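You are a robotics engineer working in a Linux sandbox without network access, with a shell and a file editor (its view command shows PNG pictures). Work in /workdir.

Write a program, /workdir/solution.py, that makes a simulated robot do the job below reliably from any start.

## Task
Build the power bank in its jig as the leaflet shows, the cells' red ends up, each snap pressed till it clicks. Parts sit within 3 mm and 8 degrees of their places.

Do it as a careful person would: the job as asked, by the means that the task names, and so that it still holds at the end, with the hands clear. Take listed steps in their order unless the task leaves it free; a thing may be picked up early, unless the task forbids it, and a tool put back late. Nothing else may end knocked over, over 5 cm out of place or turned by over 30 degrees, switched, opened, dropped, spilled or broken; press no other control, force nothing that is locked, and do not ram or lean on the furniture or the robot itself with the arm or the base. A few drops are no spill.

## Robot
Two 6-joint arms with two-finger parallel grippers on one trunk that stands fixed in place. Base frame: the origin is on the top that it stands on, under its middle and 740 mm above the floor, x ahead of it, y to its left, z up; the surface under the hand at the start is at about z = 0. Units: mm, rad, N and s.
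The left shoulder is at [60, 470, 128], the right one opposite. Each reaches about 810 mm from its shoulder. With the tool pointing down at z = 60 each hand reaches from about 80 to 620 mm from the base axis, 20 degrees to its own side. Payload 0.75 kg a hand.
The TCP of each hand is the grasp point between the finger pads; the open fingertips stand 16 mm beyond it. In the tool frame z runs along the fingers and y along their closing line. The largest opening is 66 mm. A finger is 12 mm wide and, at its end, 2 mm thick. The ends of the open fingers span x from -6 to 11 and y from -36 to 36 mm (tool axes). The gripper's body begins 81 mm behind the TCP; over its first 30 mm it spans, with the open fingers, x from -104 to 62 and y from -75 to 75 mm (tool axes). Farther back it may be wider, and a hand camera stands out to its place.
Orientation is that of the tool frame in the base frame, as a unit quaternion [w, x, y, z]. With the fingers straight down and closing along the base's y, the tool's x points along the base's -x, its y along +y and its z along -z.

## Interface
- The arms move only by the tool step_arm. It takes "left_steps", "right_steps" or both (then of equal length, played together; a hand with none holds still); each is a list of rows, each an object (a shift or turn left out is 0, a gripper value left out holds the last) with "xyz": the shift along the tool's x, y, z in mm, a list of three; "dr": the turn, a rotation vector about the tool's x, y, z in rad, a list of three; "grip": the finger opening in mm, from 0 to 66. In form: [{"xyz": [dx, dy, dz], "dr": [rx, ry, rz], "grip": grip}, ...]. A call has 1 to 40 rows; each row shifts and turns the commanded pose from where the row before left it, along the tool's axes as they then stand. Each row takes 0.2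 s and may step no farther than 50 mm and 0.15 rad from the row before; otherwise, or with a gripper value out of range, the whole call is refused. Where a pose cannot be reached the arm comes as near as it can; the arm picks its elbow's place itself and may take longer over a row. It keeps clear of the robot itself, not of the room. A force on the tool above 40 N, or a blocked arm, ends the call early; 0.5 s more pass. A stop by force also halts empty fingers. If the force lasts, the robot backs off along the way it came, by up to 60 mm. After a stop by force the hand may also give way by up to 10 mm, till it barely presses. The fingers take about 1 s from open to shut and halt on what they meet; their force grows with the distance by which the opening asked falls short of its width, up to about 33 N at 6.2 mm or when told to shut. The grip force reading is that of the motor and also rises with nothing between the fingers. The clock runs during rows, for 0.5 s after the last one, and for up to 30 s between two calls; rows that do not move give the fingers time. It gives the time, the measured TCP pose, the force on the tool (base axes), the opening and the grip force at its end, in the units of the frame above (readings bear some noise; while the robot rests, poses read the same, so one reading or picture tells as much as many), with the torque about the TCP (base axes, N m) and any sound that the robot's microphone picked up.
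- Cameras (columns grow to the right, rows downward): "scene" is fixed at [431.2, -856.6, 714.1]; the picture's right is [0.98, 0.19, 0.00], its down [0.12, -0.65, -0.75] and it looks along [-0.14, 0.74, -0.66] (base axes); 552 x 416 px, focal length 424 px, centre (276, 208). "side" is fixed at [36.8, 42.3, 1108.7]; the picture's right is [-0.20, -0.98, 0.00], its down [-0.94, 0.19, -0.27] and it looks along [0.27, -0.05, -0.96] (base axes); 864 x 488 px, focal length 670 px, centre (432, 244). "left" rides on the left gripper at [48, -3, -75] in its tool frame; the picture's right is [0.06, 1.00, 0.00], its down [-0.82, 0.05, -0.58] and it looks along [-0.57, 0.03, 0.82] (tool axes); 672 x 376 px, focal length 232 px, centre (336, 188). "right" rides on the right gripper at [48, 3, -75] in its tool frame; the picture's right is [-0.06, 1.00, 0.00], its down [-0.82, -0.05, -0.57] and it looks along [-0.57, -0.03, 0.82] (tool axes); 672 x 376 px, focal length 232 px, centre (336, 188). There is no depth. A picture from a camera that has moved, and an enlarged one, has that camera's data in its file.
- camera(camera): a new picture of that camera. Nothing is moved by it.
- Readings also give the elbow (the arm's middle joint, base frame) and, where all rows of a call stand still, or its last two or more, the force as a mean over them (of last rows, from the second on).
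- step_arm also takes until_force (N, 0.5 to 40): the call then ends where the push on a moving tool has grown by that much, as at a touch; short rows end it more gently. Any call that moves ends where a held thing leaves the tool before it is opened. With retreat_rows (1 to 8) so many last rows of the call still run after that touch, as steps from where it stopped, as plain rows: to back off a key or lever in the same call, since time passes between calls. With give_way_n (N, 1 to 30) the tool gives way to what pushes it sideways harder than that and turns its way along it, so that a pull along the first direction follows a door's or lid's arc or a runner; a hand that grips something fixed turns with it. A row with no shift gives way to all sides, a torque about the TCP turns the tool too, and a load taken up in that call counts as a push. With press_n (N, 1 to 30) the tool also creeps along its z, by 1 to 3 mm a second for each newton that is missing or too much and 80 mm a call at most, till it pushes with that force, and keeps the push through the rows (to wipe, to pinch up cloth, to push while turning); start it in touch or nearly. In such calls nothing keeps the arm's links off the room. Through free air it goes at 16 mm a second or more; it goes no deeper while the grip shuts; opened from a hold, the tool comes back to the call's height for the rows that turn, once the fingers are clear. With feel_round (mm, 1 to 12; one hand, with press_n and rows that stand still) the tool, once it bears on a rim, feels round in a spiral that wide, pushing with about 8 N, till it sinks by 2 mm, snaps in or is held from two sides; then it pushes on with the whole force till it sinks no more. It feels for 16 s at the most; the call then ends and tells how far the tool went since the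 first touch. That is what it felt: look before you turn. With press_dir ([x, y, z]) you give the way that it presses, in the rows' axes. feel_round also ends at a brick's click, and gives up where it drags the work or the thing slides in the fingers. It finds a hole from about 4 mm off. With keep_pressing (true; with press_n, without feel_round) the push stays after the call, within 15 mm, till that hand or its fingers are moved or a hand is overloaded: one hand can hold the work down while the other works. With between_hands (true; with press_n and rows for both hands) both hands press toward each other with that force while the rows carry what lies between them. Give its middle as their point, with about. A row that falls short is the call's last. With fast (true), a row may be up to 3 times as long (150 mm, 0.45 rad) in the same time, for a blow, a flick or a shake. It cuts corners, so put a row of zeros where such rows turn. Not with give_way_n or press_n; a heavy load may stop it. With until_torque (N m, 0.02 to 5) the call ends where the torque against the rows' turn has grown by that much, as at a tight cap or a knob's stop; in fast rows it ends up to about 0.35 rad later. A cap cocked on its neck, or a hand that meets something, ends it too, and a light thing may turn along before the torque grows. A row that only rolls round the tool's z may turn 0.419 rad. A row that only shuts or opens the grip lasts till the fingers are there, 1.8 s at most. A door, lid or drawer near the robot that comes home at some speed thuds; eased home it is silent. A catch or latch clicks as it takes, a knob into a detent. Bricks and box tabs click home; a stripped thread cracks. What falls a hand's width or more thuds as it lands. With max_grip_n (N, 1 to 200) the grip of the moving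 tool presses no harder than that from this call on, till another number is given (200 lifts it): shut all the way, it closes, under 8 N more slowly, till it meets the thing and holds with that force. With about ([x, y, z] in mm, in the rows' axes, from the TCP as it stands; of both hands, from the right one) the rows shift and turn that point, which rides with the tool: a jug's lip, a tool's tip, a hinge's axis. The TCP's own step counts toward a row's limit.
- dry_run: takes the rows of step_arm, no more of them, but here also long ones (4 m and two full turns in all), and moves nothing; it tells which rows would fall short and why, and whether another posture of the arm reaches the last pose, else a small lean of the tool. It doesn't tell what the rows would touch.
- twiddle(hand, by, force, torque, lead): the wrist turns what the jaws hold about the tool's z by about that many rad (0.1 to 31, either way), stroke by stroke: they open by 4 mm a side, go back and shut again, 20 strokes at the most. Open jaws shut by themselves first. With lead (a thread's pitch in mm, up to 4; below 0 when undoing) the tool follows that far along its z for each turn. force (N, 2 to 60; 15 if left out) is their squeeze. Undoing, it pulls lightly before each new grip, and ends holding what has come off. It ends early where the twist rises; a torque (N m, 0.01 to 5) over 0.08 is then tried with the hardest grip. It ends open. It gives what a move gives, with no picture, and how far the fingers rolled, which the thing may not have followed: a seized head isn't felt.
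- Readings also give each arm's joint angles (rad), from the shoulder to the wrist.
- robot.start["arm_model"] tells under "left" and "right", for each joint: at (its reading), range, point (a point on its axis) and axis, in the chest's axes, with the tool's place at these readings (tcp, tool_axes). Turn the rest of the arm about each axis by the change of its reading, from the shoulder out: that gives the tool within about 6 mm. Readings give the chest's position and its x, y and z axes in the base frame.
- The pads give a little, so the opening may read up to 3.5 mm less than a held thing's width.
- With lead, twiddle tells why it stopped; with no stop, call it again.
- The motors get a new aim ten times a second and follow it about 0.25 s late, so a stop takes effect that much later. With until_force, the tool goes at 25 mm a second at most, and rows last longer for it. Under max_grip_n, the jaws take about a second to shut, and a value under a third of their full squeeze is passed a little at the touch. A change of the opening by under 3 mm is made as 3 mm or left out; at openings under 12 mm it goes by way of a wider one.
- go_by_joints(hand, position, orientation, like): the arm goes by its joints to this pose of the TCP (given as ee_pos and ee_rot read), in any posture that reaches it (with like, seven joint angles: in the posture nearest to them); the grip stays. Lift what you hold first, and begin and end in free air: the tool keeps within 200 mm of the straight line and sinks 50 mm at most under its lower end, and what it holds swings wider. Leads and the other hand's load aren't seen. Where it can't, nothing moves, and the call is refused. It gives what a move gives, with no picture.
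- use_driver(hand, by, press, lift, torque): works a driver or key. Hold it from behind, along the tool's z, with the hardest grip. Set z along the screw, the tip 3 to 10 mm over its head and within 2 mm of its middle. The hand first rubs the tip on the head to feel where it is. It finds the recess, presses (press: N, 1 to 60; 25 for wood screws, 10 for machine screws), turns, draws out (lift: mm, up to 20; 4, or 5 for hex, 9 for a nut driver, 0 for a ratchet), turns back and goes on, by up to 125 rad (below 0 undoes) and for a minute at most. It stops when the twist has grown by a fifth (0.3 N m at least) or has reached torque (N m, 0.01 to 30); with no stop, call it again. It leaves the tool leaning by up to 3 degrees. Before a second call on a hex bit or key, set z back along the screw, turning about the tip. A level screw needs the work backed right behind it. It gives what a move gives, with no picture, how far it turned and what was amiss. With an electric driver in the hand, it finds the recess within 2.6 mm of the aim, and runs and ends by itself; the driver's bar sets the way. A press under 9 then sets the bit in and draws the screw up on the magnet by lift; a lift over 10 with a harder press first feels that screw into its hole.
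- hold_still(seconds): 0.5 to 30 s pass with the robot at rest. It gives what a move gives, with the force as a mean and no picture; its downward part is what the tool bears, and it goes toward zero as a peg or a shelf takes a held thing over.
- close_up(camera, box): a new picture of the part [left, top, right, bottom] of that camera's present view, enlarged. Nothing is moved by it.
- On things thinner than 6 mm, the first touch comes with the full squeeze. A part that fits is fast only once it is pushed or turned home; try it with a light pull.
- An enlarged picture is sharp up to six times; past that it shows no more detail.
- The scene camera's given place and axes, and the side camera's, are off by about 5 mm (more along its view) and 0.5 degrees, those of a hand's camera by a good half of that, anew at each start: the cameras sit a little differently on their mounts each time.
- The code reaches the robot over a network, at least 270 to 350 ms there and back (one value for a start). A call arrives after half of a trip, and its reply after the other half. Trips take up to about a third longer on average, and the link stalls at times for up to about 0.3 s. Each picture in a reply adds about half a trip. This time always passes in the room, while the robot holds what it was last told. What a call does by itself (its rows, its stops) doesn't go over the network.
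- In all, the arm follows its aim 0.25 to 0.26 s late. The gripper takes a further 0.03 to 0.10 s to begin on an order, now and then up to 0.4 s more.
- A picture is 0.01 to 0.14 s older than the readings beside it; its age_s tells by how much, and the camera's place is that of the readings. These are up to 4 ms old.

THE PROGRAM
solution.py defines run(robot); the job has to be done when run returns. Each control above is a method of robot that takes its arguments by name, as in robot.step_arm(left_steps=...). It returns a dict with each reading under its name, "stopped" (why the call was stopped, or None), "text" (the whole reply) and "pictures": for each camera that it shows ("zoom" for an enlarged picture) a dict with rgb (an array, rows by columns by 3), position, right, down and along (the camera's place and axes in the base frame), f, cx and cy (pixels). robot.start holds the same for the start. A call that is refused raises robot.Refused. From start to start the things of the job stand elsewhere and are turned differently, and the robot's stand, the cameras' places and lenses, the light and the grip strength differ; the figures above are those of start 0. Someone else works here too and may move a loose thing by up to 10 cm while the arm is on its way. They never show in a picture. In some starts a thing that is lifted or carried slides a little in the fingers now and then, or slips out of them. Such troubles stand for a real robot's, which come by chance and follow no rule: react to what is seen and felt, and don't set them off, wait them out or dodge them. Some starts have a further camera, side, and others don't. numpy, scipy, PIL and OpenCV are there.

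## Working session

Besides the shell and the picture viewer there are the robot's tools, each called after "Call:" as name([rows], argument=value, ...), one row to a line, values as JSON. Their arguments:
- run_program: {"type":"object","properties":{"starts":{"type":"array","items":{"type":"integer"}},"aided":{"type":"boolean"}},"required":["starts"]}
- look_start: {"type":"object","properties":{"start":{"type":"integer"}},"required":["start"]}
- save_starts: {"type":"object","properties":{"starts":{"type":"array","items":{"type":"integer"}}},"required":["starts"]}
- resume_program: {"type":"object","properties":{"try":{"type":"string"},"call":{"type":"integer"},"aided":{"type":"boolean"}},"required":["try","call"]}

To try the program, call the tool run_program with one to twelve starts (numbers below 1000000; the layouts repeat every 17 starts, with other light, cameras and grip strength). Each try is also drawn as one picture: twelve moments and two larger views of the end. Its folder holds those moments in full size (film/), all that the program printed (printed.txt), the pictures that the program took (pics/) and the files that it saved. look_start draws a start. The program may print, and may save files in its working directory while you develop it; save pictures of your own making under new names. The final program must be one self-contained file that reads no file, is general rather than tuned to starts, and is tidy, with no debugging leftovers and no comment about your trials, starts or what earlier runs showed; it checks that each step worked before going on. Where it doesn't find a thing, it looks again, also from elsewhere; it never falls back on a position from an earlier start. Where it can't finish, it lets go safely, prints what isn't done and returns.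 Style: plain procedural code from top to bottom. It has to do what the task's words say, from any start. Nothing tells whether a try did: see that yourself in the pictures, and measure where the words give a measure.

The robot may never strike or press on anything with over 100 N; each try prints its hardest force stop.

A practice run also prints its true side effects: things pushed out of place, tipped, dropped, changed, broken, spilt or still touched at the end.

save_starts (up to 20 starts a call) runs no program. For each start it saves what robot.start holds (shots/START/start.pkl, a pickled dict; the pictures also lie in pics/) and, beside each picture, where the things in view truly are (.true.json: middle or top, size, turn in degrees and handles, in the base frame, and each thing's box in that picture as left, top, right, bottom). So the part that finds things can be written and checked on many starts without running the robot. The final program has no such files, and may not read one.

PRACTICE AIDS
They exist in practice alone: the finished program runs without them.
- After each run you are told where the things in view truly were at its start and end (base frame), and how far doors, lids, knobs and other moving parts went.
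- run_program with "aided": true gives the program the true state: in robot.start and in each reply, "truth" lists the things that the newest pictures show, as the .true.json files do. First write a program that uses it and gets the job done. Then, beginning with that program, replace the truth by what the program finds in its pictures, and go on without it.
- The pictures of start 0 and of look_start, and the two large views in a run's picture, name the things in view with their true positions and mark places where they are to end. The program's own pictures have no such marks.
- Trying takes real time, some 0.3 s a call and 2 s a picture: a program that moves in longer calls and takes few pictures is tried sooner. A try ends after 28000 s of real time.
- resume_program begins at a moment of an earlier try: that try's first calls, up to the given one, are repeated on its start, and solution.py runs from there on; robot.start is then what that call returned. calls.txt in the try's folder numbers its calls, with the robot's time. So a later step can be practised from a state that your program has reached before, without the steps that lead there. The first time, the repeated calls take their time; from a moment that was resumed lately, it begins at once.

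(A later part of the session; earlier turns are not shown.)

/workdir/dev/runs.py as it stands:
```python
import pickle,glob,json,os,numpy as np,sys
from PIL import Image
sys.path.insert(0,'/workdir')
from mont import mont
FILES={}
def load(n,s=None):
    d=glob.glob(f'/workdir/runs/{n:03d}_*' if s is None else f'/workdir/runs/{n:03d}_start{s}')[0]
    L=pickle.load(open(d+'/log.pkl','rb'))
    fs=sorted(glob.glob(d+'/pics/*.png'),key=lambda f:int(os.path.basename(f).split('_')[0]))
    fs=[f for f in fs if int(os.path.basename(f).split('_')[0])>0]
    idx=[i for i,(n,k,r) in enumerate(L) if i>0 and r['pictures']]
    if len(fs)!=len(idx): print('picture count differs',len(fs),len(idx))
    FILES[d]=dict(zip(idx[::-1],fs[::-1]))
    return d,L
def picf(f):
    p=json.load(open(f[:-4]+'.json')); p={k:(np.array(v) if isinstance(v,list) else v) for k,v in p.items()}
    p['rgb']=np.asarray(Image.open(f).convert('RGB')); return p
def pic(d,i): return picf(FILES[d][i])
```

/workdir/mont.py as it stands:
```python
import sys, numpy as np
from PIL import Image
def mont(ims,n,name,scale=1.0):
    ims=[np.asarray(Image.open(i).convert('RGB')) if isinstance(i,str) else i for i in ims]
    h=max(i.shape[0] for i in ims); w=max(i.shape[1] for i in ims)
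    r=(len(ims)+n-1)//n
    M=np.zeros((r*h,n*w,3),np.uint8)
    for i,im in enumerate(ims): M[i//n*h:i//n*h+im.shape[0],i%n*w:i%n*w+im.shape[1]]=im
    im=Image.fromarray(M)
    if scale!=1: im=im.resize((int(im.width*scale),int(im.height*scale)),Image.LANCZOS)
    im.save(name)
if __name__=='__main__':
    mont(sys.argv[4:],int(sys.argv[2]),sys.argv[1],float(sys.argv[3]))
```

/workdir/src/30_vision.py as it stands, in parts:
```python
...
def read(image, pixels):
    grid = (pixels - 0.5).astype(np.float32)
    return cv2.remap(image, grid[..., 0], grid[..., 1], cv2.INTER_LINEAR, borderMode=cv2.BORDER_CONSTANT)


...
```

Call:
run_program(starts=[20,17,21,24], aided=true)

```text
start 20: the program ran to its end; ended at 954 s after 499 calls; force stops 0; side effects: pb sleeve is still touched; picture: runs/018_start20/film.png
truly, at the start (base frame, mm): round cell middle [74.0, -43.0, 33.0], turned -25.0 degrees; round cell middle [285.0, 246.0, 33.0], turned -76.0 degrees; round cell middle [343.0, 215.0, 33.0], turned 156.0 degrees; round cell middle [410.0, 284.0, 33.0], turned -147.0 degrees; round cell middle [342.0, 145.0, 33.0], turned -58.0 degrees; round cell middle [75.0, 280.0, 33.0], turned -18.0 degrees; round cell middle [86.0, 150.0, 33.0], turned 118.0 degrees; round cell middle [107.0, -123.0, 33.0], turned 145.0 degrees; lower cell spacer middle [325.0, -37.0, 13.0], turned 104.0 degrees; upper cell spacer middle [300.0, 371.0, 11.0], turned 117.0 degrees; contact plate middle [266.0, -216.0, 14.0], turned -90.0 degrees; charging circuit middle [125.0, -200.0, 8.0], turned 29.0 degrees; charge display middle [192.0, -184.0, 18.0], turned -90.0 degrees; torch emitter middle [192.0, -234.0, 18.0], turned -90.0 degrees; blue sleeve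 middle [413.0, -410.0, 28.0], turned 31.0 degrees; top cap middle [361.0, -160.0, 8.0], turned -101.0 degrees
truly, at the end (base frame, mm): round cell middle [205.0, -39.0, 42.0], turned -34.0 degrees; round cell middle [226.0, -61.0, 42.0], turned -79.0 degrees; round cell middle [226.0, -18.0, 42.0], turned -148.0 degrees; round cell middle [205.0, -61.0, 42.0], turned 146.0 degrees; round cell middle [205.0, -82.0, 42.0], turned -102.0 degrees; round cell middle [226.0, -82.0, 42.0], turned 146.0 degrees; round cell middle [226.0, -39.0, 42.0], turned 92.0 degrees; round cell middle [205.0, -18.0, 42.0], turned 143.0 degrees; lower cell spacer middle [216.0, -50.0, 23.0], turned 90.0 degrees; upper cell spacer middle [215.0, -51.0, 74.0], turned 90.0 degrees; contact plate middle [215.0, -51.0, 80.0], turned -90.0 degrees; charging circuit middle [215.0, -51.0, 89.0], turned -90.0 degrees; charge display middle [222.0, -64.0, 89.0], turned -90.0 degrees; torch emitter middle [203.0, -70.0, 89.0], turned -105.0 degrees; blue sleeve middle [408.0, -403.0, 46.0], turned 30.0 degrees; top cap middle [361.0, -160.0, 8.0], turned -101.0 degrees
S[k])
    ~~~~~~~^^^^^^^^^^^^^^^^
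  File "solution.py", line 1587, in install
    take(scene, item, move.take)
    ~~~~^^^^^^^^^^^^^^^^^^^^^^^^
  File "solution.py", line 1460, in take
    raise Setback("the %s is not in the hand" % item.shape.name)
<run_path>.Setback: the sleeve is not in the hand

wall 965 cpu 87

start 17: the program ran to its end; ended at 783 s after 419 calls; force stops 0; side effects: none; picture: runs/018_start17/film.png
truly, at the start (base frame, mm): round cell middle [364.0, 40.0, 33.0], turned 65.0 degrees; round cell middle [174.0, -39.0, 33.0], turned 133.0 degrees; round cell middle [113.0, -165.0, 33.0], turned 7.0 degrees; round cell middle [354.0, -38.0, 33.0], turned 136.0 degrees; round cell middle [336.0, 125.0, 33.0], turned -76.0 degrees; round cell middle [294.0, 343.0, 33.0], turned 125.0 degrees; round cell middle [552.0, 160.0, 33.0], turned -55.0 degrees; round cell middle [183.0, 5.0, 33.0], turned -178.0 degrees; lower cell spacer middle [423.0, 104.0, 13.0], turned 166.0 degrees; upper cell spacer middle [373.0, 265.0, 11.0], turned -130.0 degrees; contact plate middle [339.0, -266.0, 14.0], turned -84.0 degrees; charging circuit middle [476.0, -296.0, 8.0], turned 67.0 degrees; charge display middle [262.0, -243.0, 18.0], turned -84.0 degrees; torch emitter middle [267.0, -292.0, 18.0], turned -84.0 degrees; blue sleeve middle [511.0, -422.0, 28.0], turned 22.0 degrees; top cap middle [430.0, -49.0, 8.0], turned -85.0 degrees
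truly, at the end (base frame, mm): round cell middle [275.0, -68.0, 42.0], turned 29.0 degrees; round cell middle [253.0, -89.0, 42.0], turned 151.0 degrees; round cell middle [253.0, -68.0, 42.0], turned -8.0 degrees; round cell middle [253.0, -111.0, 42.0], turned 168.0 degrees; round cell middle [275.0, -89.0, 42.0], turned -86.0 degrees; round cell middle [275.0, -132.0, 42.0], turned -71.0 degrees; round cell middle [275.0, -111.0, 42.0], turned -79.0 degrees; round cell middle [253.0, -132.0, 42.0], turned -170.0 degrees; lower cell spacer middle [264.0, -100.0, 23.0], turned 90.0 degrees; upper cell spacer middle [264.0, -100.0, 74.0], turned -90.0 degrees; contact plate middle [264.0, -100.0, 80.0], turned -90.0 degrees; charging circuit middle [264.0, -100.0, 90.0], turned -90.0 degrees; charge display middle [262.0, -243.0, 18.0], turned -84.0 degrees; torch emitter middle [267.0, -292.0, 18.0], turned -84.0 degrees; blue sleeve middle [511.0, -422.0, 28.0], turned 22.0 degrees; top cap middle [430.0, -49.0, 8.0], turned -85.0 degrees
 run
    try: main(robot)
         ~~~~^^^^^^^
  File "solution.py", line 1652, in main
    install(scene,STEPS[k])
    ~~~~~~~^^^^^^^^^^^^^^^^
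  File "solution.py", line 1584, in install
    raise Setback("no way to move the " + step.model.name)
<run_path>.Setback: no way to move the torch emitter

wall 787 cpu 69

start 21: the program ran to its end; ended at 450 s after 231 calls; force stops 0; side effects: none; picture: runs/018_start21/film.png
truly, at the start (base frame, mm): round cell middle [533.0, 248.0, 33.0], turned 94.0 degrees; round cell middle [535.0, 142.0, 33.0], turned 83.0 degrees; round cell middle [515.0, 49.0, 33.0], turned 69.0 degrees; round cell middle [227.0, 65.0, 33.0], turned -158.0 degrees; round cell middle [397.0, 401.0, 33.0], turned 155.0 degrees; round cell middle [469.0, 46.0, 33.0], turned -148.0 degrees; round cell middle [198.0, 415.0, 33.0], turned -167.0 degrees; round cell middle [168.0, 118.0, 33.0], turned -162.0 degrees; lower cell spacer middle [487.0, -46.0, 13.0], turned 72.0 degrees; upper cell spacer middle [456.0, 300.0, 11.0], turned -5.0 degrees; contact plate middle [352.0, -144.0, 14.0], turned -86.0 degrees; charging circuit middle [401.0, 53.0, 8.0], turned 100.0 degrees; charge display middle [276.0, -117.0, 18.0], turned -86.0 degrees; torch emitter middle [279.0, -167.0, 18.0], turned -86.0 degrees; blue sleeve middle [503.0, -224.0, 28.0], turned 6.0 degrees; top cap middle [188.0, -254.0, 8.0], turned -109.0 degrees
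truly, at the end (base frame, mm): round cell middle [303.0, 18.0, 42.0], turned 33.0 degrees; round cell middle [535.0, 142.0, 33.0], turned 83.0 degrees; round cell middle [515.0, 49.0, 33.0], turned 69.0 degrees; round cell middle [304.0, 40.0, 42.0], turned 170.0 degrees; round cell middle [304.0, 61.0, 42.0], turned 82.0 degrees; round cell middle [469.0, 46.0, 33.0], turned -148.0 degrees; round cell middle [244.0, 527.0, 9.0], turned 158.0 degrees; round cell middle [304.0, 83.0, 42.0], turned -147.0 degrees; lower cell spacer middle [314.0, 51.0, 23.0], turned 90.0 degrees; upper cell spacer middle [456.0, 300.0, 11.0], turned -5.0 degrees; contact plate middle [352.0, -144.0, 14.0], turned -86.0 degrees; charging circuit middle [401.0, 53.0, 8.0], turned 100.0 degrees; charge display middle [276.0, -117.0, 18.0], turned -86.0 degrees; torch emitter middle [279.0, -167.0, 18.0], turned -86.0 degrees; blue sleeve middle [503.0, -224.0, 28.0], turned 6.0 degrees; top cap middle [188.0, -254.0, 8.0], turned -109.0 degrees
^^^^^^^^^^^^^^^^
  File "solution.py", line 1503, in put
    views.append(glance(scene, arm, jig))
                 ~~~~~~^^^^^^^^^^^^^^^^^
  File "solution.py", line 1471, in glance
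    raise Setback("the %s is not in the hand" % arm.held.shape.name)
<run_path>.Setback: the cell is not in the hand

wall 424 cpu 53

start 24: the program ran to its end; ended at 382 s after 178 calls; force stops 0; side effects: none; picture: runs/018_start24/film.png
truly, at the start (base frame, mm): round cell middle [127.0, -28.0, 33.0], turned -121.0 degrees; round cell middle [384.0, 223.0, 33.0], turned 32.0 degrees; round cell middle [344.0, 114.0, 33.0], turned -27.0 degrees; round cell middle [319.0, -1.0, 33.0], turned 102.0 degrees; round cell middle [133.0, 52.0, 33.0], turned -170.0 degrees; round cell middle [362.0, -51.0, 33.0], turned -128.0 degrees; round cell middle [314.0, 206.0, 33.0], turned -79.0 degrees; round cell middle [403.0, -15.0, 33.0], turned -174.0 degrees; lower cell spacer middle [80.0, 163.0, 13.0], turned -9.0 degrees; upper cell spacer middle [19.0, 317.0, 11.0], turned 92.0 degrees; contact plate middle [266.0, -216.0, 14.0], turned -90.0 degrees; charging circuit middle [373.0, -193.0, 8.0], turned -44.0 degrees; charge display middle [192.0, -184.0, 18.0], turned -90.0 degrees; torch emitter middle [192.0, -234.0, 18.0], turned -90.0 degrees; blue sleeve middle [429.0, -420.0, 28.0], turned -141.0 degrees; top cap middle [65.0, -302.0, 8.0], turned -34.0 degrees
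truly, at the end (base frame, mm): round cell middle [204.0, -19.0, 43.0], turned -128.0 degrees; round cell middle [384.0, 223.0, 33.0], turned 32.0 degrees; round cell middle [344.0, 114.0, 33.0], turned -27.0 degrees; round cell middle [319.0, -1.0, 33.0], turned 102.0 degrees; round cell middle [105.0, 4.0, 9.0], turned 12.0 degrees; round cell middle [204.0, -40.0, 43.0], turned -84.0 degrees; round cell middle [314.0, 206.0, 33.0], turned -79.0 degrees; round cell middle [403.0, -15.0, 33.0], turned -174.0 degrees; lower cell spacer middle [214.0, -51.0, 23.0], turned -90.0 degrees; upper cell spacer middle [19.0, 317.0, 11.0], turned 92.0 degrees; contact plate middle [266.0, -216.0, 14.0], turned -90.0 degrees; charging circuit middle [373.0, -193.0, 8.0], turned -44.0 degrees; charge display middle [192.0, -184.0, 18.0], turned -90.0 degrees; torch emitter middle [192.0, -234.0, 18.0], turned -90.0 degrees; blue sleeve middle [429.0, -420.0, 28.0], turned -141.0 degrees; top cap middle [65.0, -302.0, 8.0], turned -34.0 degrees
^^^^^^
  File "solution.py", line 1458, in take
    move_to(arm, raised(tool_of(arm), 22), stride=10)
    ~~~~~~~^^^^^^^^^^^^^^^^^^^^^^^^^^^^^^^^^^^^^^^^^^
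  File "solution.py", line 691, in move_to
    raise Setback("the %s arm was stopped" % arm.name)
<run_path>.Setback: the right arm was stopped

wall 341 cpu 48
```

```bash
cd /workdir && grep -v "trim\|^[0-9]* miss\|sight " runs/018_start20/notes.txt | cut -c1-190 | awk 'NR<48 || /checkpoint step (9|1[0-9])/{f=1} /checkpoint step [3-8] /{f=0} f' | head -190
```

```text
67 found [('sleev', 0.65), ('upper', 0.61), ('conta', 0.66), ('cell', 0.66), ('cell', 0.64), ('cell', 0.64), ('cell', 0.62), ('cell', 0.61), ('cell', 0.61), ('cell', 0.55), ('cell', 0.48), (
68 === checkpoint step 0 call 68 t 171.20 cpu 31
68 plan lower spacer right 6.19 0.00 0 65
78 gripped 46.20 47 [0.1 1.  0.1]
80 held lower spacer 0.96 357.75 [ 0.6 -0.   1.7 -0.1 -0.   0.1] #3
83 held lower spacer 0.93 335.04 [ 0.  0. -0. -0.  0. -0.] #4
85 held lower spacer 0.94 340.89 [ 0. -0. -0.  0. -0. -0.] #5
87 held lower spacer 0.96 361.28 [-0.   0.   0.  -0.  -0.1  0. ] #6
87 jig 0.89 185.42 [ 0.4 -1.   0.3  0.1  0.1  0.1] [0.  0.1 0.1 0.2 0.2 0.1] #7
87 jig 0.89 185.42 [ 0.4 -1.   0.3  0.1  0.1  0.1] [0.  0.1 0.1 0.2 0.2 0.1] #8
87 jig 0.89 185.42 [ 0.4 -1.   0.3  0.1  0.1  0.1] [0.  0.1 0.1 0.2 0.2 0.1] #9
89 held lower spacer 0.96 362.52 [-0.  0. -0. -0.  0. -0.] #10
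89 jig 0.87 200.81 [-0.   0.   0.   0.1  0.2 -0. ] [0.  0.1 0.1 0.2 0.2 0.1] #11
89 jig 0.87 200.81 [-0.   0.   0.   0.1  0.2 -0. ] [0.  0.1 0.1 0.2 0.2 0.1] #12
89 jig 0.87 200.81 [-0.   0.   0.   0.1  0.2 -0. ] [0.  0.1 0.1 0.2 0.2 0.1] #13
89 jig 0.87 200.81 [-0.   0.   0.   0.1  0.2 -0. ] [0.  0.1 0.1 0.2 0.2 0.1] #14
94 over [0.1 1.3 6.3] [-0.1, -1.3, -2.2]
95 sunk [-0.4 -0.3 -3.1] [-0.2, -3.4, 1.5] []
96 down [-0.1  0.3  3.2] [-1.3, -1.0, 9.4] []
97 press 5 [-0.  -0.1  2.7] [1.1, 1.1, 17.6] []
98 press 10 [-0.  -0.1  2.6] [1.3, 0.7, 20.3] []
99 press 15 [-0.  -0.1  2.6] [1.8, 5.5, 26.7] []
100 press 20 [ 0.1 -0.2  2.5] [1.0, 5.7, 29.2] []
102 released []
104 jig 0.95 88.53 [-0.2  0.  -0.6 -0.  -0.  -0. ] [0.1 0.1 0.2 0.2 0.3 0.1] #15
105 seated 0.94 [ 1.5 -0.7  0.1  0.  -0.3  0. ] #16
106 === checkpoint step 1 call 106 t 237.40 cpu 33
106 plan cell right 3.52 0.00 0 36.30
113 gripped 16.70 18.30 [-0.3  0.4 -0.6]
115 held cell 0.52 52.85 [-0.1 -0.6  1.1  0.5 -0.1  0. ] #19
118 held cell 0.53 51.02 [ 0.1  0.1 -0.  -0.1  0.1  0. ] #20
118 jig 0.92 151.13 [-0.2 -2.  -0.2  0.1 -1.1  0. ] [0.1 0.2 0.3 0.4 0.2 0.1] #21
120 held cell 0.56 54.45 [-0. -0.  0.  0. -0. -0.] #22
120 jig 0.80 241.95 [ 0.1  0.2 -0.2  0.3  0.1 -0. ] [0.1 0.2 0.2 0.3 0.1 0.1] #23
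120 jig 0.80 241.95 [ 0.1  0.2 -0.2  0.3  0.1 -0. ] [0.1 0.2 0.2 0.3 0.1 0.1] #24
121 over [-0.1  0.3  2.7] [1.3, 7.0, 0.4]
122 sunk [-0.4 -1.  -4.8] [-2.4, -4.9, 0.2] []
123 down [0.1 1.5 1.8] [0.6, 3.7, 11.8] []
124 press 5 [0.  1.  1.2] [1.3, 4.4, 16.4] []
125 press 10 [0.2 0.4 0.2] [-2.2, -1.5, 19.4] []
126 press 15 [ 0.3 -1.  -1.8] [1.5, 4.5, 23.1] []
127 press 20 [ 0.3 -1.2 -3.3] [1.3, 4.9, 23.7] []
129 released []
131 jig 0.95 154.83 [ 0.  -0.1 -0.4  0.3 -0.3  0.2] [0.1 0.2 0.2 0.3 0.2 0.1] #25
132 seated 0.65 [-1.   0.1  1.9 -0.5  1.7  0.1] #26
133 === checkpoint step 2 call 133 t 282.40 cpu 38
133 plan cell right 4.44 10.00 0 36.30
140 gripped 16.70 18.30 [ 1.5 -0.5 -1.6]
142 held cell 0.49 53.55 [-0.1  1.1  1.3 -1.  -0.1  0.2] #29
145 held cell 0.48 49.56 [ 0.2 -0.2  0.4  0.2  0.3 -0. ] #30
145 jig 0.91 130.00 [ 0.2 -1.8 -0.2  0.  -0.9 -0. ] [0.1 0.2 0.3 0.3 0.2 0.1] #31
147 held cell 0.51 52.19 [-0.  -0.   0.2 -0.   0.1  0. ] #32
147 jig 0.92 258.43 [ 0.1  0.1 -0.1  0.1 -0.3  0.1] [0.1 0.2 0.2 0.2 0.1 0.1] #33
147 jig 0.92 258.43 [ 0.1  0.1 -0.1  0.1 -0.3  0.1] [0.1 0.2 0.2 0.2 0.1 0.1] #34
148 over [0.3 0.4 4.5] [-1.2, -1.0, -2.4]
149 sunk [-0.2 -0.7 -3.1] [-1.6, -3.9, 0.3] []
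150 down [-0.   1.1  0.8] [1.3, 2.6, 8.4] []
151 press 5 [-0.4  0.4  0.4] [0.9, 2.6, 13.5] []
152 press 10 [-0.5 -1.5 -1.2] [1.0, 3.1, 14.7] []
153 press 15 [-0.8 -3.4 -3.3] [2.3, 6.1, 20.5] []
154 press 20 [-1.8 -5.  -5.1] [3.4, 7.7, 19.3] []
156 released []
158 jig 0.85 145.48 [ 0.1  0.5  0.1  0.1 -0.6 -0.1] [0.1 0.2 0.2 0.2 0.2 0.1] #35
159 seated 0.62 [-1.6  0.1  1.1 -1.3  2.1 -0. ] #36
333 === checkpoint step 9 call 333 t 661.20 cpu 74
333 plan upper spacer left 5.13 10.00 0 65
343 gripped 46.20 47 [ 0.1 -0.7  0.8]
345 held upper spacer 0.88 233.10 [ 0.4 -0.1  0.1  0.2 -0.1  0.3] #99
348 held upper spacer 0.93 248.19 [ 0.2  0.  -0.1 -0.   0.2  0.1] #100
350 held upper spacer 0.90 237.97 [-0.   0.   0.1  0.  -0.  -0.1] #101
352 held upper spacer 0.92 240.42 [-0.   0.  -0.  -0.1 -0.   0. ] #102
352 jig 0.67 82.22 [-0.3  1.1 -0.1 -0.1  0.3 -0.2] [0.3 0.4 0.2 0.3 0.3 0.2] #103
352 jig 0.67 82.22 [-0.3  1.1 -0.1 -0.1  0.3 -0.2] [0.3 0.4 0.2 0.3 0.3 0.2] #104
352 jig 0.67 82.22 [-0.3  1.1 -0.1 -0.1  0.3 -0.2] [0.3 0.4 0.2 0.3 0.3 0.2] #105
354 held upper spacer 0.96 241.58 [ 0.   0.   0.   0.1  0.  -0. ] #106
354 jig 0.64 76.32 [-0.1 -0.1 -0.1  0.   0.2 -0.1] [0.2 0.4 0.2 0.3 0.2 0.2] #107
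354 jig 0.64 76.32 [-0.1 -0.1 -0.1  0.   0.2 -0.1] [0.2 0.4 0.2 0.3 0.2 0.2] #108
354 jig 0.64 76.32 [-0.1 -0.1 -0.1  0.   0.2 -0.1] [0.2 0.4 0.2 0.3 0.2 0.2] #109
354 jig 0.64 76.32 [-0.1 -0.1 -0.1  0.   0.2 -0.1] [0.2 0.4 0.2 0.3 0.2 0.2] #110
356 over [ 0.1 -0.8  6.3] [-1.4, 5.0, -3.3]
357 sunk [ 0.3 -0.4 -4.9] [-0.6, 1.1, 1.9] []
358 down [ 0.1 -0.1 -0.8] [4.5, -11.9, 0.6] []
359 press 5 [ 0.1  1.5 -0.7] [1.1, -7.6, 0.2] []
360 press 10 [-0.5  3.1 -0.4] [0.9, -2.4, 1.5] []
361 press 15 [-0.5  3.6 -0.4] [1.0, -5.2, 6.0] []
362 press 20 [-0.6  3.7 -0.3] [1.3, -4.5, 9.5] []
364 released []
366 jig 0.83 12.67 [ 0.2  0.5  0.1 -0.1  0.   0. ] [0.2 0.4 0.6 0.4 0.4 0.2] #111
367 seated 0.96 [ 0.2 -0.4 -1.8  0.2 -0.3  0.2] #112
368 === checkpoint step 10 call 368 t 723.50 cpu 76
368 plan contact plate right 8.93 0.00 3 62
379 gripped 42.90 44 [-0.9 -0.6  0.3]
381 held contact plate 0.88 238.07 [ 0.1 -0.1  0.3 -0.3 -0.3 -0. ] #115
384 held contact plate 0.81 220.44 [-0.1  0.   0.3 -0.4 -0.1 -0.1] #116
386 held contact plate 0.82 224.55 [-0.   0.   0.  -0.2 -0.1 -0.1] #117
388 held contact plate 0.83 225.05 [ 0.  -0.1 -0.1  0.1 -0.   0.1] #118
388 jig 0.78 60.82 [ 0.2 -0.7 -0.4 -0.3 -0.   0.1] [0.2 0.1 0.2 0.1 0.2 0.2] #119
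388 jig 0.78 60.82 [ 0.2 -0.7 -0.4 -0.3 -0.   0.1] [0.2 0.1 0.2 0.1 0.2 0.2] #120
388 jig 0.78 60.82 [ 0.2 -0.7 -0.4 -0.3 -0.   0.1] [0.2 0.1 0.2 0.1 0.2 0.2] #121
390 held contact plate 0.88 236.73 [ 0.   0.  -0.1  0.1 -0.   0. ] #122
390 jig 0.79 79.49 [ 0. -0. -0. -0. -0. -0.] [0.1 0.1 0.2 0.1 0.1 0.2] #123
390 jig 0.79 79.49 [ 0. -0. -0. -0. -0. -0.] [0.1 0.1 0.2 0.1 0.1 0.2] #124
390 jig 0.79 79.49 [ 0. -0. -0. -0. -0. -0.] [0.1 0.1 0.2 0.1 0.1 0.2] #125
390 jig 0.79 79.49 [ 0. -0. -0. -0. -0. -0.] [0.1 0.1 0.2 0.1 0.1 0.2] #126
393 over [-0.   1.1  5.1] [-0.6, -2.5, -1.3]
394 sunk [-0.6  0.7 -1.7] [0.6, 0.1, 2.9] []
395 sunk more [-1.   0.2 -5.4] [-0.4, -4.2, 0.0] []
396 down [-0.3 -0.6  1.4] [3.4, 10.7, -0.2] []
397 released []
399 jig 0.88 31.00 [-0.3 -0.  -0.3 -0.   0.   0.1] [0.2 0.1 0.5 0.1 0.2 0.2] #127
400 seated 0.84 [ 0.8 -0.7 -0.4 -1.4  0.6  0.1] #128
401 === checkpoint step 11 call 401 t 785.90 cpu 79
401 plan charging circuit right 5.27 0.00 0 43
408 gripped 23.80 25 [-0.1  0.7 -0.2]
410 held charging circuit 0.93 336.81 [ 0.2  0.   0.5 -0.2 -0.1  0.5] #131
413 held charging circuit 0.87 313.27 [ 0.  -0.   0.2 -0.1  0.1  0. ] #132
415 held charging circuit 0.90 327.93 [ 0.  -0.  -0.   0.  -0.1 -0. ] #133
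417 held charging circuit 0.88 318.88 [ 0.   0.   0.1 -0.1  0.   0. ] #134
417 jig 0.63 43.33 [-0.  -0.3 -1.1  0.1 -0.4  0.2] [0.2 0.5 0.2 0.3 0.2 0.2] #135
417 jig 0.63 43.33 [-0.  -0.3 -1.1  0.1 -0.4  0.2] [0.2 0.5 0.2 0.3 0.2 0.2] #136
417 jig 0.63 43.33 [-0.  -0.3 -1.1  0.1 -0.4  0.2] [0.2 0.5 0.2 0.3 0.2 0.2] #137
419 held charging circuit 0.88 338.34 [-0.   0.1  0.  -0.2  0.  -0. ] #138
419 jig 0.60 60.13 [ 0.2  0.3  0.1  0.3 -0.  -0. ] [0.2 0.4 0.2 0.3 0.1 0.1] #139
419 jig 0.60 60.13 [ 0.2  0.3  0.1  0.3 -0.  -0. ] [0.2 0.4 0.2 0.3 0.1 0.1] #140
419 jig 0.60 60.13 [ 0.2  0.3  0.1  0.3 -0.  -0. ] [0.2 0.4 0.2 0.3 0.1 0.1] #141
419 jig 0.60 60.13 [ 0.2  0.3  0.1  0.3 -0.  -0. ] [0.2 0.4 0.2 0.3 0.1 0.1] #142
419 over [0.  0.  3.1] [5.0, 10.5, 0.7]
420 sunk [-0.4 -0.8 -1. ] [-2.7, -6.1, 6.3] []
421 sunk more [-0.4 -0.7 -1.1] [1.4, 3.2, 11.1] []
421 down [-0.4 -0.7  0.9] [1.4, 3.2, 11.1] []
422 press 5 [-0.4 -0.   0.1] [1.3, 3.7, 17.2] []
423 press 10 [-0.5 -0.  -0.1] [1.8, 3.4, 19.8] []
424 press 15 [-0.6 -0.  -0.9] [3.2, 2.6, 24.4] ['heard: snap']
426 released []
428 jig 0.55 21.18 [-0.2 -0.3  0.   0.3  0.1 -0.1] [0.2 0.4 0.4 0.3 0.2 0.2] #143
429 seated 0.94 [ 0.2  0.1 -0.  -0.8 -0.6  0.1] #144
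430 === checkpoint step 12 call 430 t 833.50 cpu 81
430 plan torch emitter right 7.01 0.00 0 30
437 gripped 10.60 12 [-0.5 -0.7 -0.2]
439 held torch emitter 0.56 17.37 [ 0.1 -0.   0.6  1.2 -0.7  0.1] #147
442 held torch emitter 0.70 26.95 [ 0.1  0.1  0.1  0.2 -0.1  0. ] #148
442 jig 0.83 66.17 [ 0.4 -0.4 -1.1  0.5 -0.4 -0. ] [0.2 0.2 0.5 0.2 0.2 0.2] #149
444 held torch emitter 0.86 33.94 [-0.1 -0.4 -0.1 -0.8 -0.7 -0. ] #150
444 jig 0.86 132.16 [ 0.   0.1  0.3  0.1 -0.   0. ] [0.2 0.1 0.3 0.1 0.1 0.2] #151
444 jig 0.86 132.16 [ 0.   0.1  0.3  0.1 -0.   0. ] [0.2 0.1 0.3 0.1 0.1 0.2] #152
444 over [-0.2  0.4  3.9] [-0.7, 1.9, 3.1]
445 sunk [ 0.2  0.1 -2.6] [-2.0, -4.7, 7.5] ['heard: snap']
445 down [ 0.2  0.1 -0.6] [-2.0, -4.7, 7.5] ['heard: snap']
446 press 5 [ 0.2  0.3 -0.9] [-1.8, -4.5, 15.6] []
447 press 10 [ 0.2 -0.2 -1.4] [1.0, 2.5, 19.4] []
448 press 15 [-0.2 -0.8 -1.9] [-1.2, -2.4, 26.2] []
449 press 20 [-0.3 -1.1 -2.1] [0.8, 2.5, 33.5] []
451 released []
453 jig 0.86 78.40 [-0.4 -0.1  0.3  0.4  0.3  0.1] [0.1 0.1 0.4 0.2 0.1 0.2] #153
454 seated 0.96 [ 0.1 -0.1  0.2 -0.1  0.5  0. ] #154
455 === checkpoint step 13 call 455 t 872.00 cpu 85
455 plan charge display right 7.51 0.00 0 42
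466 gripped 22.90 24 [-0.9  0.4  1.1]
468 held charge display 0.91 116.49 [ 0.1 -0.1 -0.   0.3 -1.3  0.1] #157
471 held charge display 0.86 110.69 [ 0.1  0.   0.2 -0.1  1.1 -0. ] #158
471 jig 0.76 69.30 [-0.2 -0.7  0.2  0.4 -0.3  0. ] [0.1 0.2 0.3 0.2 0.1 0.2] #159
473 held charge display 0.89 110.11 [ 0.1 -0.  -0.1  0.2  0.2  0.1] #160
473 jig 0.77 135.57 [ 0.1  0.2 -0.2  0.1 -0.1 -0.1] [0.1 0.2 0.3 0.2 0.1 0.1] #161
473 jig 0.77 135.57 [ 0.1  0.2 -0.2  0.1 -0.1 -0.1] [0.1 0.2 0.3 0.2 0.1 0.1] #162
477 over [ 0.  -0.2  5.8] [1.3, 3.1, 0.6]
478 sunk [-0.1 -0.5 -1.4] [-1.1, -1.5, 4.1] []
479 sunk more [ 0.2 -0.5 -1.6] [-3.1, -5.7, 3.0] []
479 down [ 0.2 -0.5  0.4] [-3.1, -5.7, 3.0] []
480 press 5 [-0.2 -0.6 -0.5] [-3.0, -5.3, 7.9] ['heard: snap']
482 released []
484 jig 0.78 70.89 [-0.1  0.3 -0.7  0.4  0.1  0. ] [0.1 0.1 0.2 0.1 0.1 0.1] #163
485 seated 0.98 [ 0.2 -0.  -0.  -0.4 -0.8 -0. ] #164
486 === checkpoint step 14 call 486 t 927.30 cpu 87
486 plan sleeve right 13.78 45.00 0 19.50
497 gripped 1.30 1.50 [-0.1  0.8  0.5]
499 held sleeve 0.32 63.57 [-1.4 -0.3  0.4  1.  -1.2 -0.8] #167
Traceback (most recent call last):
  File "solution.py", line 1640, in run
    try: main(robot)
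         ~~~~^^^^^^^
  File "solution.py", line 1652, in main
    install(scene,STEPS[k])
    ~~~~~~~^^^^^^^^^^^^^^^^
  File "solution.py", line 1587, in install
    take(scene, item, move.take)
    ~~~~^^^^^^^^^^^^^^^^^^^^^^^^
  File "solution.py", line 1460, in take
    raise Setback("the %s is not in the hand" % item.shape.name)
<run_path>.Setback: the sleeve is not in the hand
```

View /workdir/runs/018_start20/film.png

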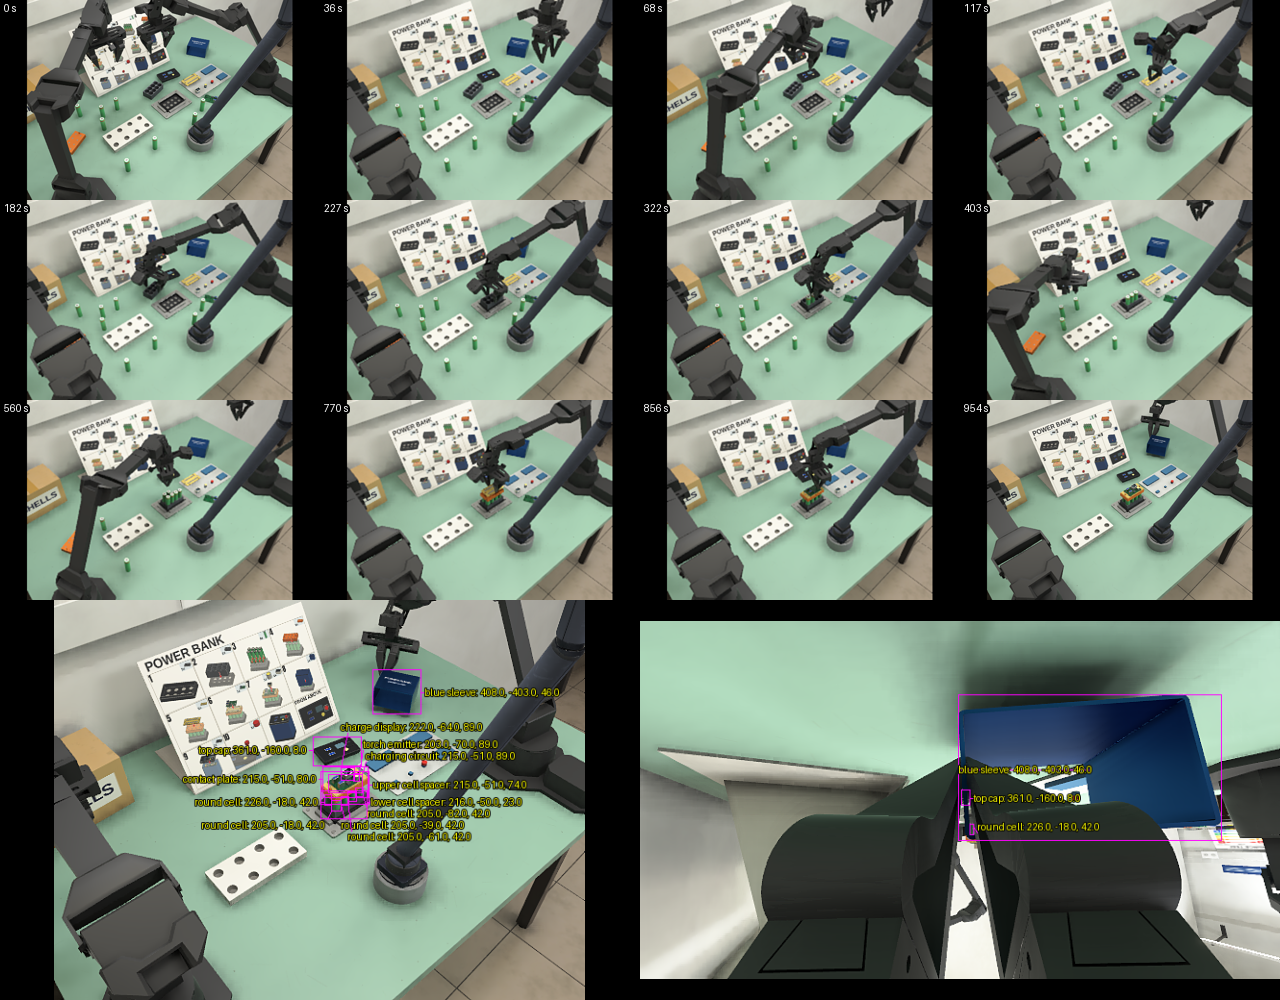

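```bash
cd /workdir && export OPENBLAS_NUM_THREADS=1 && ls runs/018_start20 runs/002_start4/pics runs/003_start4/pics view | head -80; cat > /tmp/a.py <<'E'
exec(open('/workdir/dev/vis.py').read())
d,L=load(18,20)
for i in (105,132,332,367,400,429,454,485):
    r=L[i][2]
    print(i,[(t['name'][:9],t['centre'],t.get('tilt')) for t in r['truth'] if t['centre'][0]<240 and abs(t['centre'][1]+50)<50 and t['centre'][0]>190 and (i<340 or 'cell'!=t['name'][-4:])])
print(L[485][2]['truth'][0])
for i,(n,k,r) in enumerate(L):
    if 'heard' in r['text']: print(i,[l for l in r['text'].splitlines() if 'heard' in l], {k:v for k,v in r.items() if 'heard' in k or 'sound' in k})
E
python3 /tmp/a.py; for s in 17 21 24; do echo == $s; grep -n "heard\|seated\|plan" runs/018_start$s/notes.txt | cut -c1-120; done
```

```text
runs/002_start4/pics:
000_left.json
000_left.png
000_right.json
000_right.png
000_scene.json
000_scene.png
000_side.json
000_side.png

runs/003_start4/pics:
000_left.json
000_left.png
000_right.json
000_right.png
000_scene.json
000_scene.png
000_side.json
000_side.png
002_side.json
002_side.png
003_zoom.json
003_zoom.png
004_zoom.json
004_zoom.png
005_zoom.json
005_zoom.png
006_zoom.json
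006_zoom.png
007_zoom.json
007_zoom.png
008_zoom.json
008_zoom.png

runs/018_start20:
calls.txt
film
film.png
log.pkl
notes.txt
pics
printed.txt
solution.py
v

view:
a.png
b.png
c.png
sc1.png
sc2.png
sd1.png
sd2.png
sd3.png
105 [('lower cel', [214.0, -51.0, 23.0], 0)]
132 [('round cel', [203.0, -19.0, 43.0], 0), ('lower cel', [214.0, -51.0, 23.0], 0)]
332 [('round cel', [205.0, -39.0, 42.0], 0), ('round cel', [226.0, -60.0, 42.0], 0), ('round cel', [226.0, -17.0, 42.0], 0), ('round cel', [205.0, -60.0, 42.0], 0), ('round cel', [205.0, -82.0, 42.0], 0), ('round cel', [226.0, -81.0, 42.0], 0), ('round cel', [226.0, -39.0, 42.0], 0), ('round cel', [205.0, -17.0, 42.0], 0), ('lower cel', [215.0, -49.0, 23.0], 0)]
367 [('lower cel', [215.0, -49.0, 23.0], 0), ('upper cel', [215.0, -49.0, 74.0], 0)]
400 [('lower cel', [215.0, -49.0, 23.0], 0), ('upper cel', [215.0, -49.0, 74.0], 0), ('contact p', [214.0, -50.0, 80.0], 0)]
429 [('lower cel', [215.0, -50.0, 23.0], 0), ('upper cel', [215.0, -50.0, 74.0], 0), ('contact p', [214.0, -51.0, 80.0], 0), ('charging ', [214.0, -51.0, 89.0], 0)]
454 [('lower cel', [216.0, -50.0, 23.0], 0), ('upper cel', [215.0, -50.0, 74.0], 0), ('contact p', [215.0, -51.0, 80.0], 0), ('charging ', [215.0, -51.0, 89.0], 0), ('torch emi', [203.0, -70.0, 89.0], 0)]
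485 [('lower cel', [216.0, -50.0, 23.0], 0), ('upper cel', [215.0, -51.0, 74.0], 0), ('contact p', [215.0, -51.0, 80.0], 0), ('charging ', [215.0, -51.0, 89.0], 0), ('charge di', [222.0, -64.0, 89.0], 0), ('torch emi', [203.0, -70.0, 89.0], 0)]
{'name': 'round cell', 'centre': [205.0, -39.0, 42.0], 'size': [18.0, 18.0, 65.0], 'yaw': -34.0, 'tilt': 0, 'foot_top_z': [10.0, 75.0]}
424 ['heard: snap'] {'heard': 'snap'}
445 ['heard: snap'] {'heard': 'snap'}
480 ['heard: snap'] {'heard': 'snap'}
== 17
3:66 plan lower spacer left 9.69 20.00 0 65
33:96 seated 0.98 [-0.6  0.   0.5  0.1  0.2  0.2] #16
35:97 plan cell right 3.43 0.00 0 36.30
60:124 seated 0.68 [-0.8  0.8  2.1  0.9  1.4 -0.1] #26
62:125 plan cell right 3.82 0.00 0 36.30
92:156 seated 0.69 [-1.4 -0.5  2.1 -0.4  2.3  0.1] #36
94:157 plan cell right 3.94 10.00 0 36.30
119:183 seated 0.65 [-0.7 -0.1  1.9 -0.6  2.6  0. ] #46
121:184 plan cell right 3.96 0.00 0 36.30
148:212 seated 0.67 [-0.2 -0.6  2.6 -0.1  2.9  0.1] #56
150:213 plan cell right 7.12 20.00 0 36.30
177:241 seated 0.50 [ 0.8 -0.8  0.4  0.3 -0.  -0.1] #66
179:242 plan cell left 10.28 30.00 14 36.30
201:265 seated 0.55 [-0.6 -0.9  1.5  0.  -0.6  0.1] #76
203:266 plan cell left 11.19 30.00 14 36.30
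231:294 seated 0.52 [-0.5 -0.5  1.2 -0.4 -0.7  0. ] #86
233:295 plan cell left 12.42 40.00 14 36.30
258:321 seated 0.63 [ 1.2  0.8  2.8  1.3 -1.5  0. ] #96
260:322 plan upper spacer left 7.89 30.00 0 65
294:355 seated 0.77 [ 0.4 -0.3 -1.2 -0.6  0.3  0. ] #112
296:356 plan contact plate right 9.14 0.00 3 62
323:382 seated 0.84 [-0.   0.3 -0.9 -1.   0.3 -0. ] #128
325:383 plan charging circuit right 5.28 0.00 0 43
362:418 seated 0.93 [ 0.2  0.5  1.7 -1.1 -0.2  0.1] #144
== 21
3:66 plan lower spacer right 8.28 20.00 0 65
38:100 seated 0.97 [-0.2  0.4  0.   0.  -0.2 -0.2] #16
40:101 plan cell left 3.43 0.00 0 36.30
65:128 seated 0.66 [ 0.6  0.8  1.2  1.5 -2.   0.1] #26
67:129 plan cell left 3.86 0.00 0 36.30
97:160 seated 0.67 [ 1.7 -0.2  0.8  0.9 -1.9 -0.1] #36
99:161 plan cell left 4.01 10.00 0 36.30
124:187 seated 0.53 [ 0.1 -0.2  1.   0.4 -0.6 -0.1] #46
126:188 plan cell left 4.36 10.00 0 36.30
152:215 seated 0.61 [ 1.6 -0.8  0.4  0.5 -1.4 -0. ] #56
154:216 plan cell left 4.78 10.00 0 36.30
== 24
3:68 plan lower spacer left 6.67 10.00 0 65
38:103 seated 0.96 [-0.9 -0.3  0.   0.   0.2 -0.1] #16
40:104 plan cell right 3.54 0.00 0 36.30
72:138 seated 0.68 [-1.1  0.3  2.3  0.2  1.9 -0. ] #26
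74:139 plan cell right 3.88 10.00 0 36.30
102:168 seated 0.63 [-2.  -0.   1.1 -1.1  2.   0.1] #36
104:169 plan cell right 3.91 10.00 0 36.30
```

```bash
cd /workdir && ls runs/00[4-8]*/pics | head -70; python3 mont.py view/a.png 3 1 runs/003_start4/pics/00[3-8]_zoom.png
```

```text
runs/004_start4/pics:
000_left.json
000_left.png
000_right.json
000_right.png
000_scene.json
000_scene.png
000_side.json
000_side.png
179_right.json
179_right.png
180_zoom.json
180_zoom.png
182_right.json
182_right.png
183_zoom.json
183_zoom.png
185_right.json
185_right.png

runs/005_start4/pics:
000_left.json
000_left.png
000_right.json
000_right.png
000_scene.json
000_scene.png
000_side.json
000_side.png
152_right.json
152_right.png
153_zoom.json
153_zoom.png

runs/006_start4/pics:
000_left.json
000_left.png
000_right.json
000_right.png
000_scene.json
000_scene.png
000_side.json
000_side.png
004_zoom.json
004_zoom.png
005_zoom.json
005_zoom.png
006_zoom.json
006_zoom.png
007_zoom.json
007_zoom.png
008_zoom.json
008_zoom.png
009_zoom.json
009_zoom.png
010_zoom.json
010_zoom.png
011_zoom.json
011_zoom.png
012_zoom.json
012_zoom.png
013_zoom.json
013_zoom.png
014_zoom.json
014_zoom.png
016_zoom.json
016_zoom.png
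019_zoom.json
019_zoom.png
021_zoom.json
```

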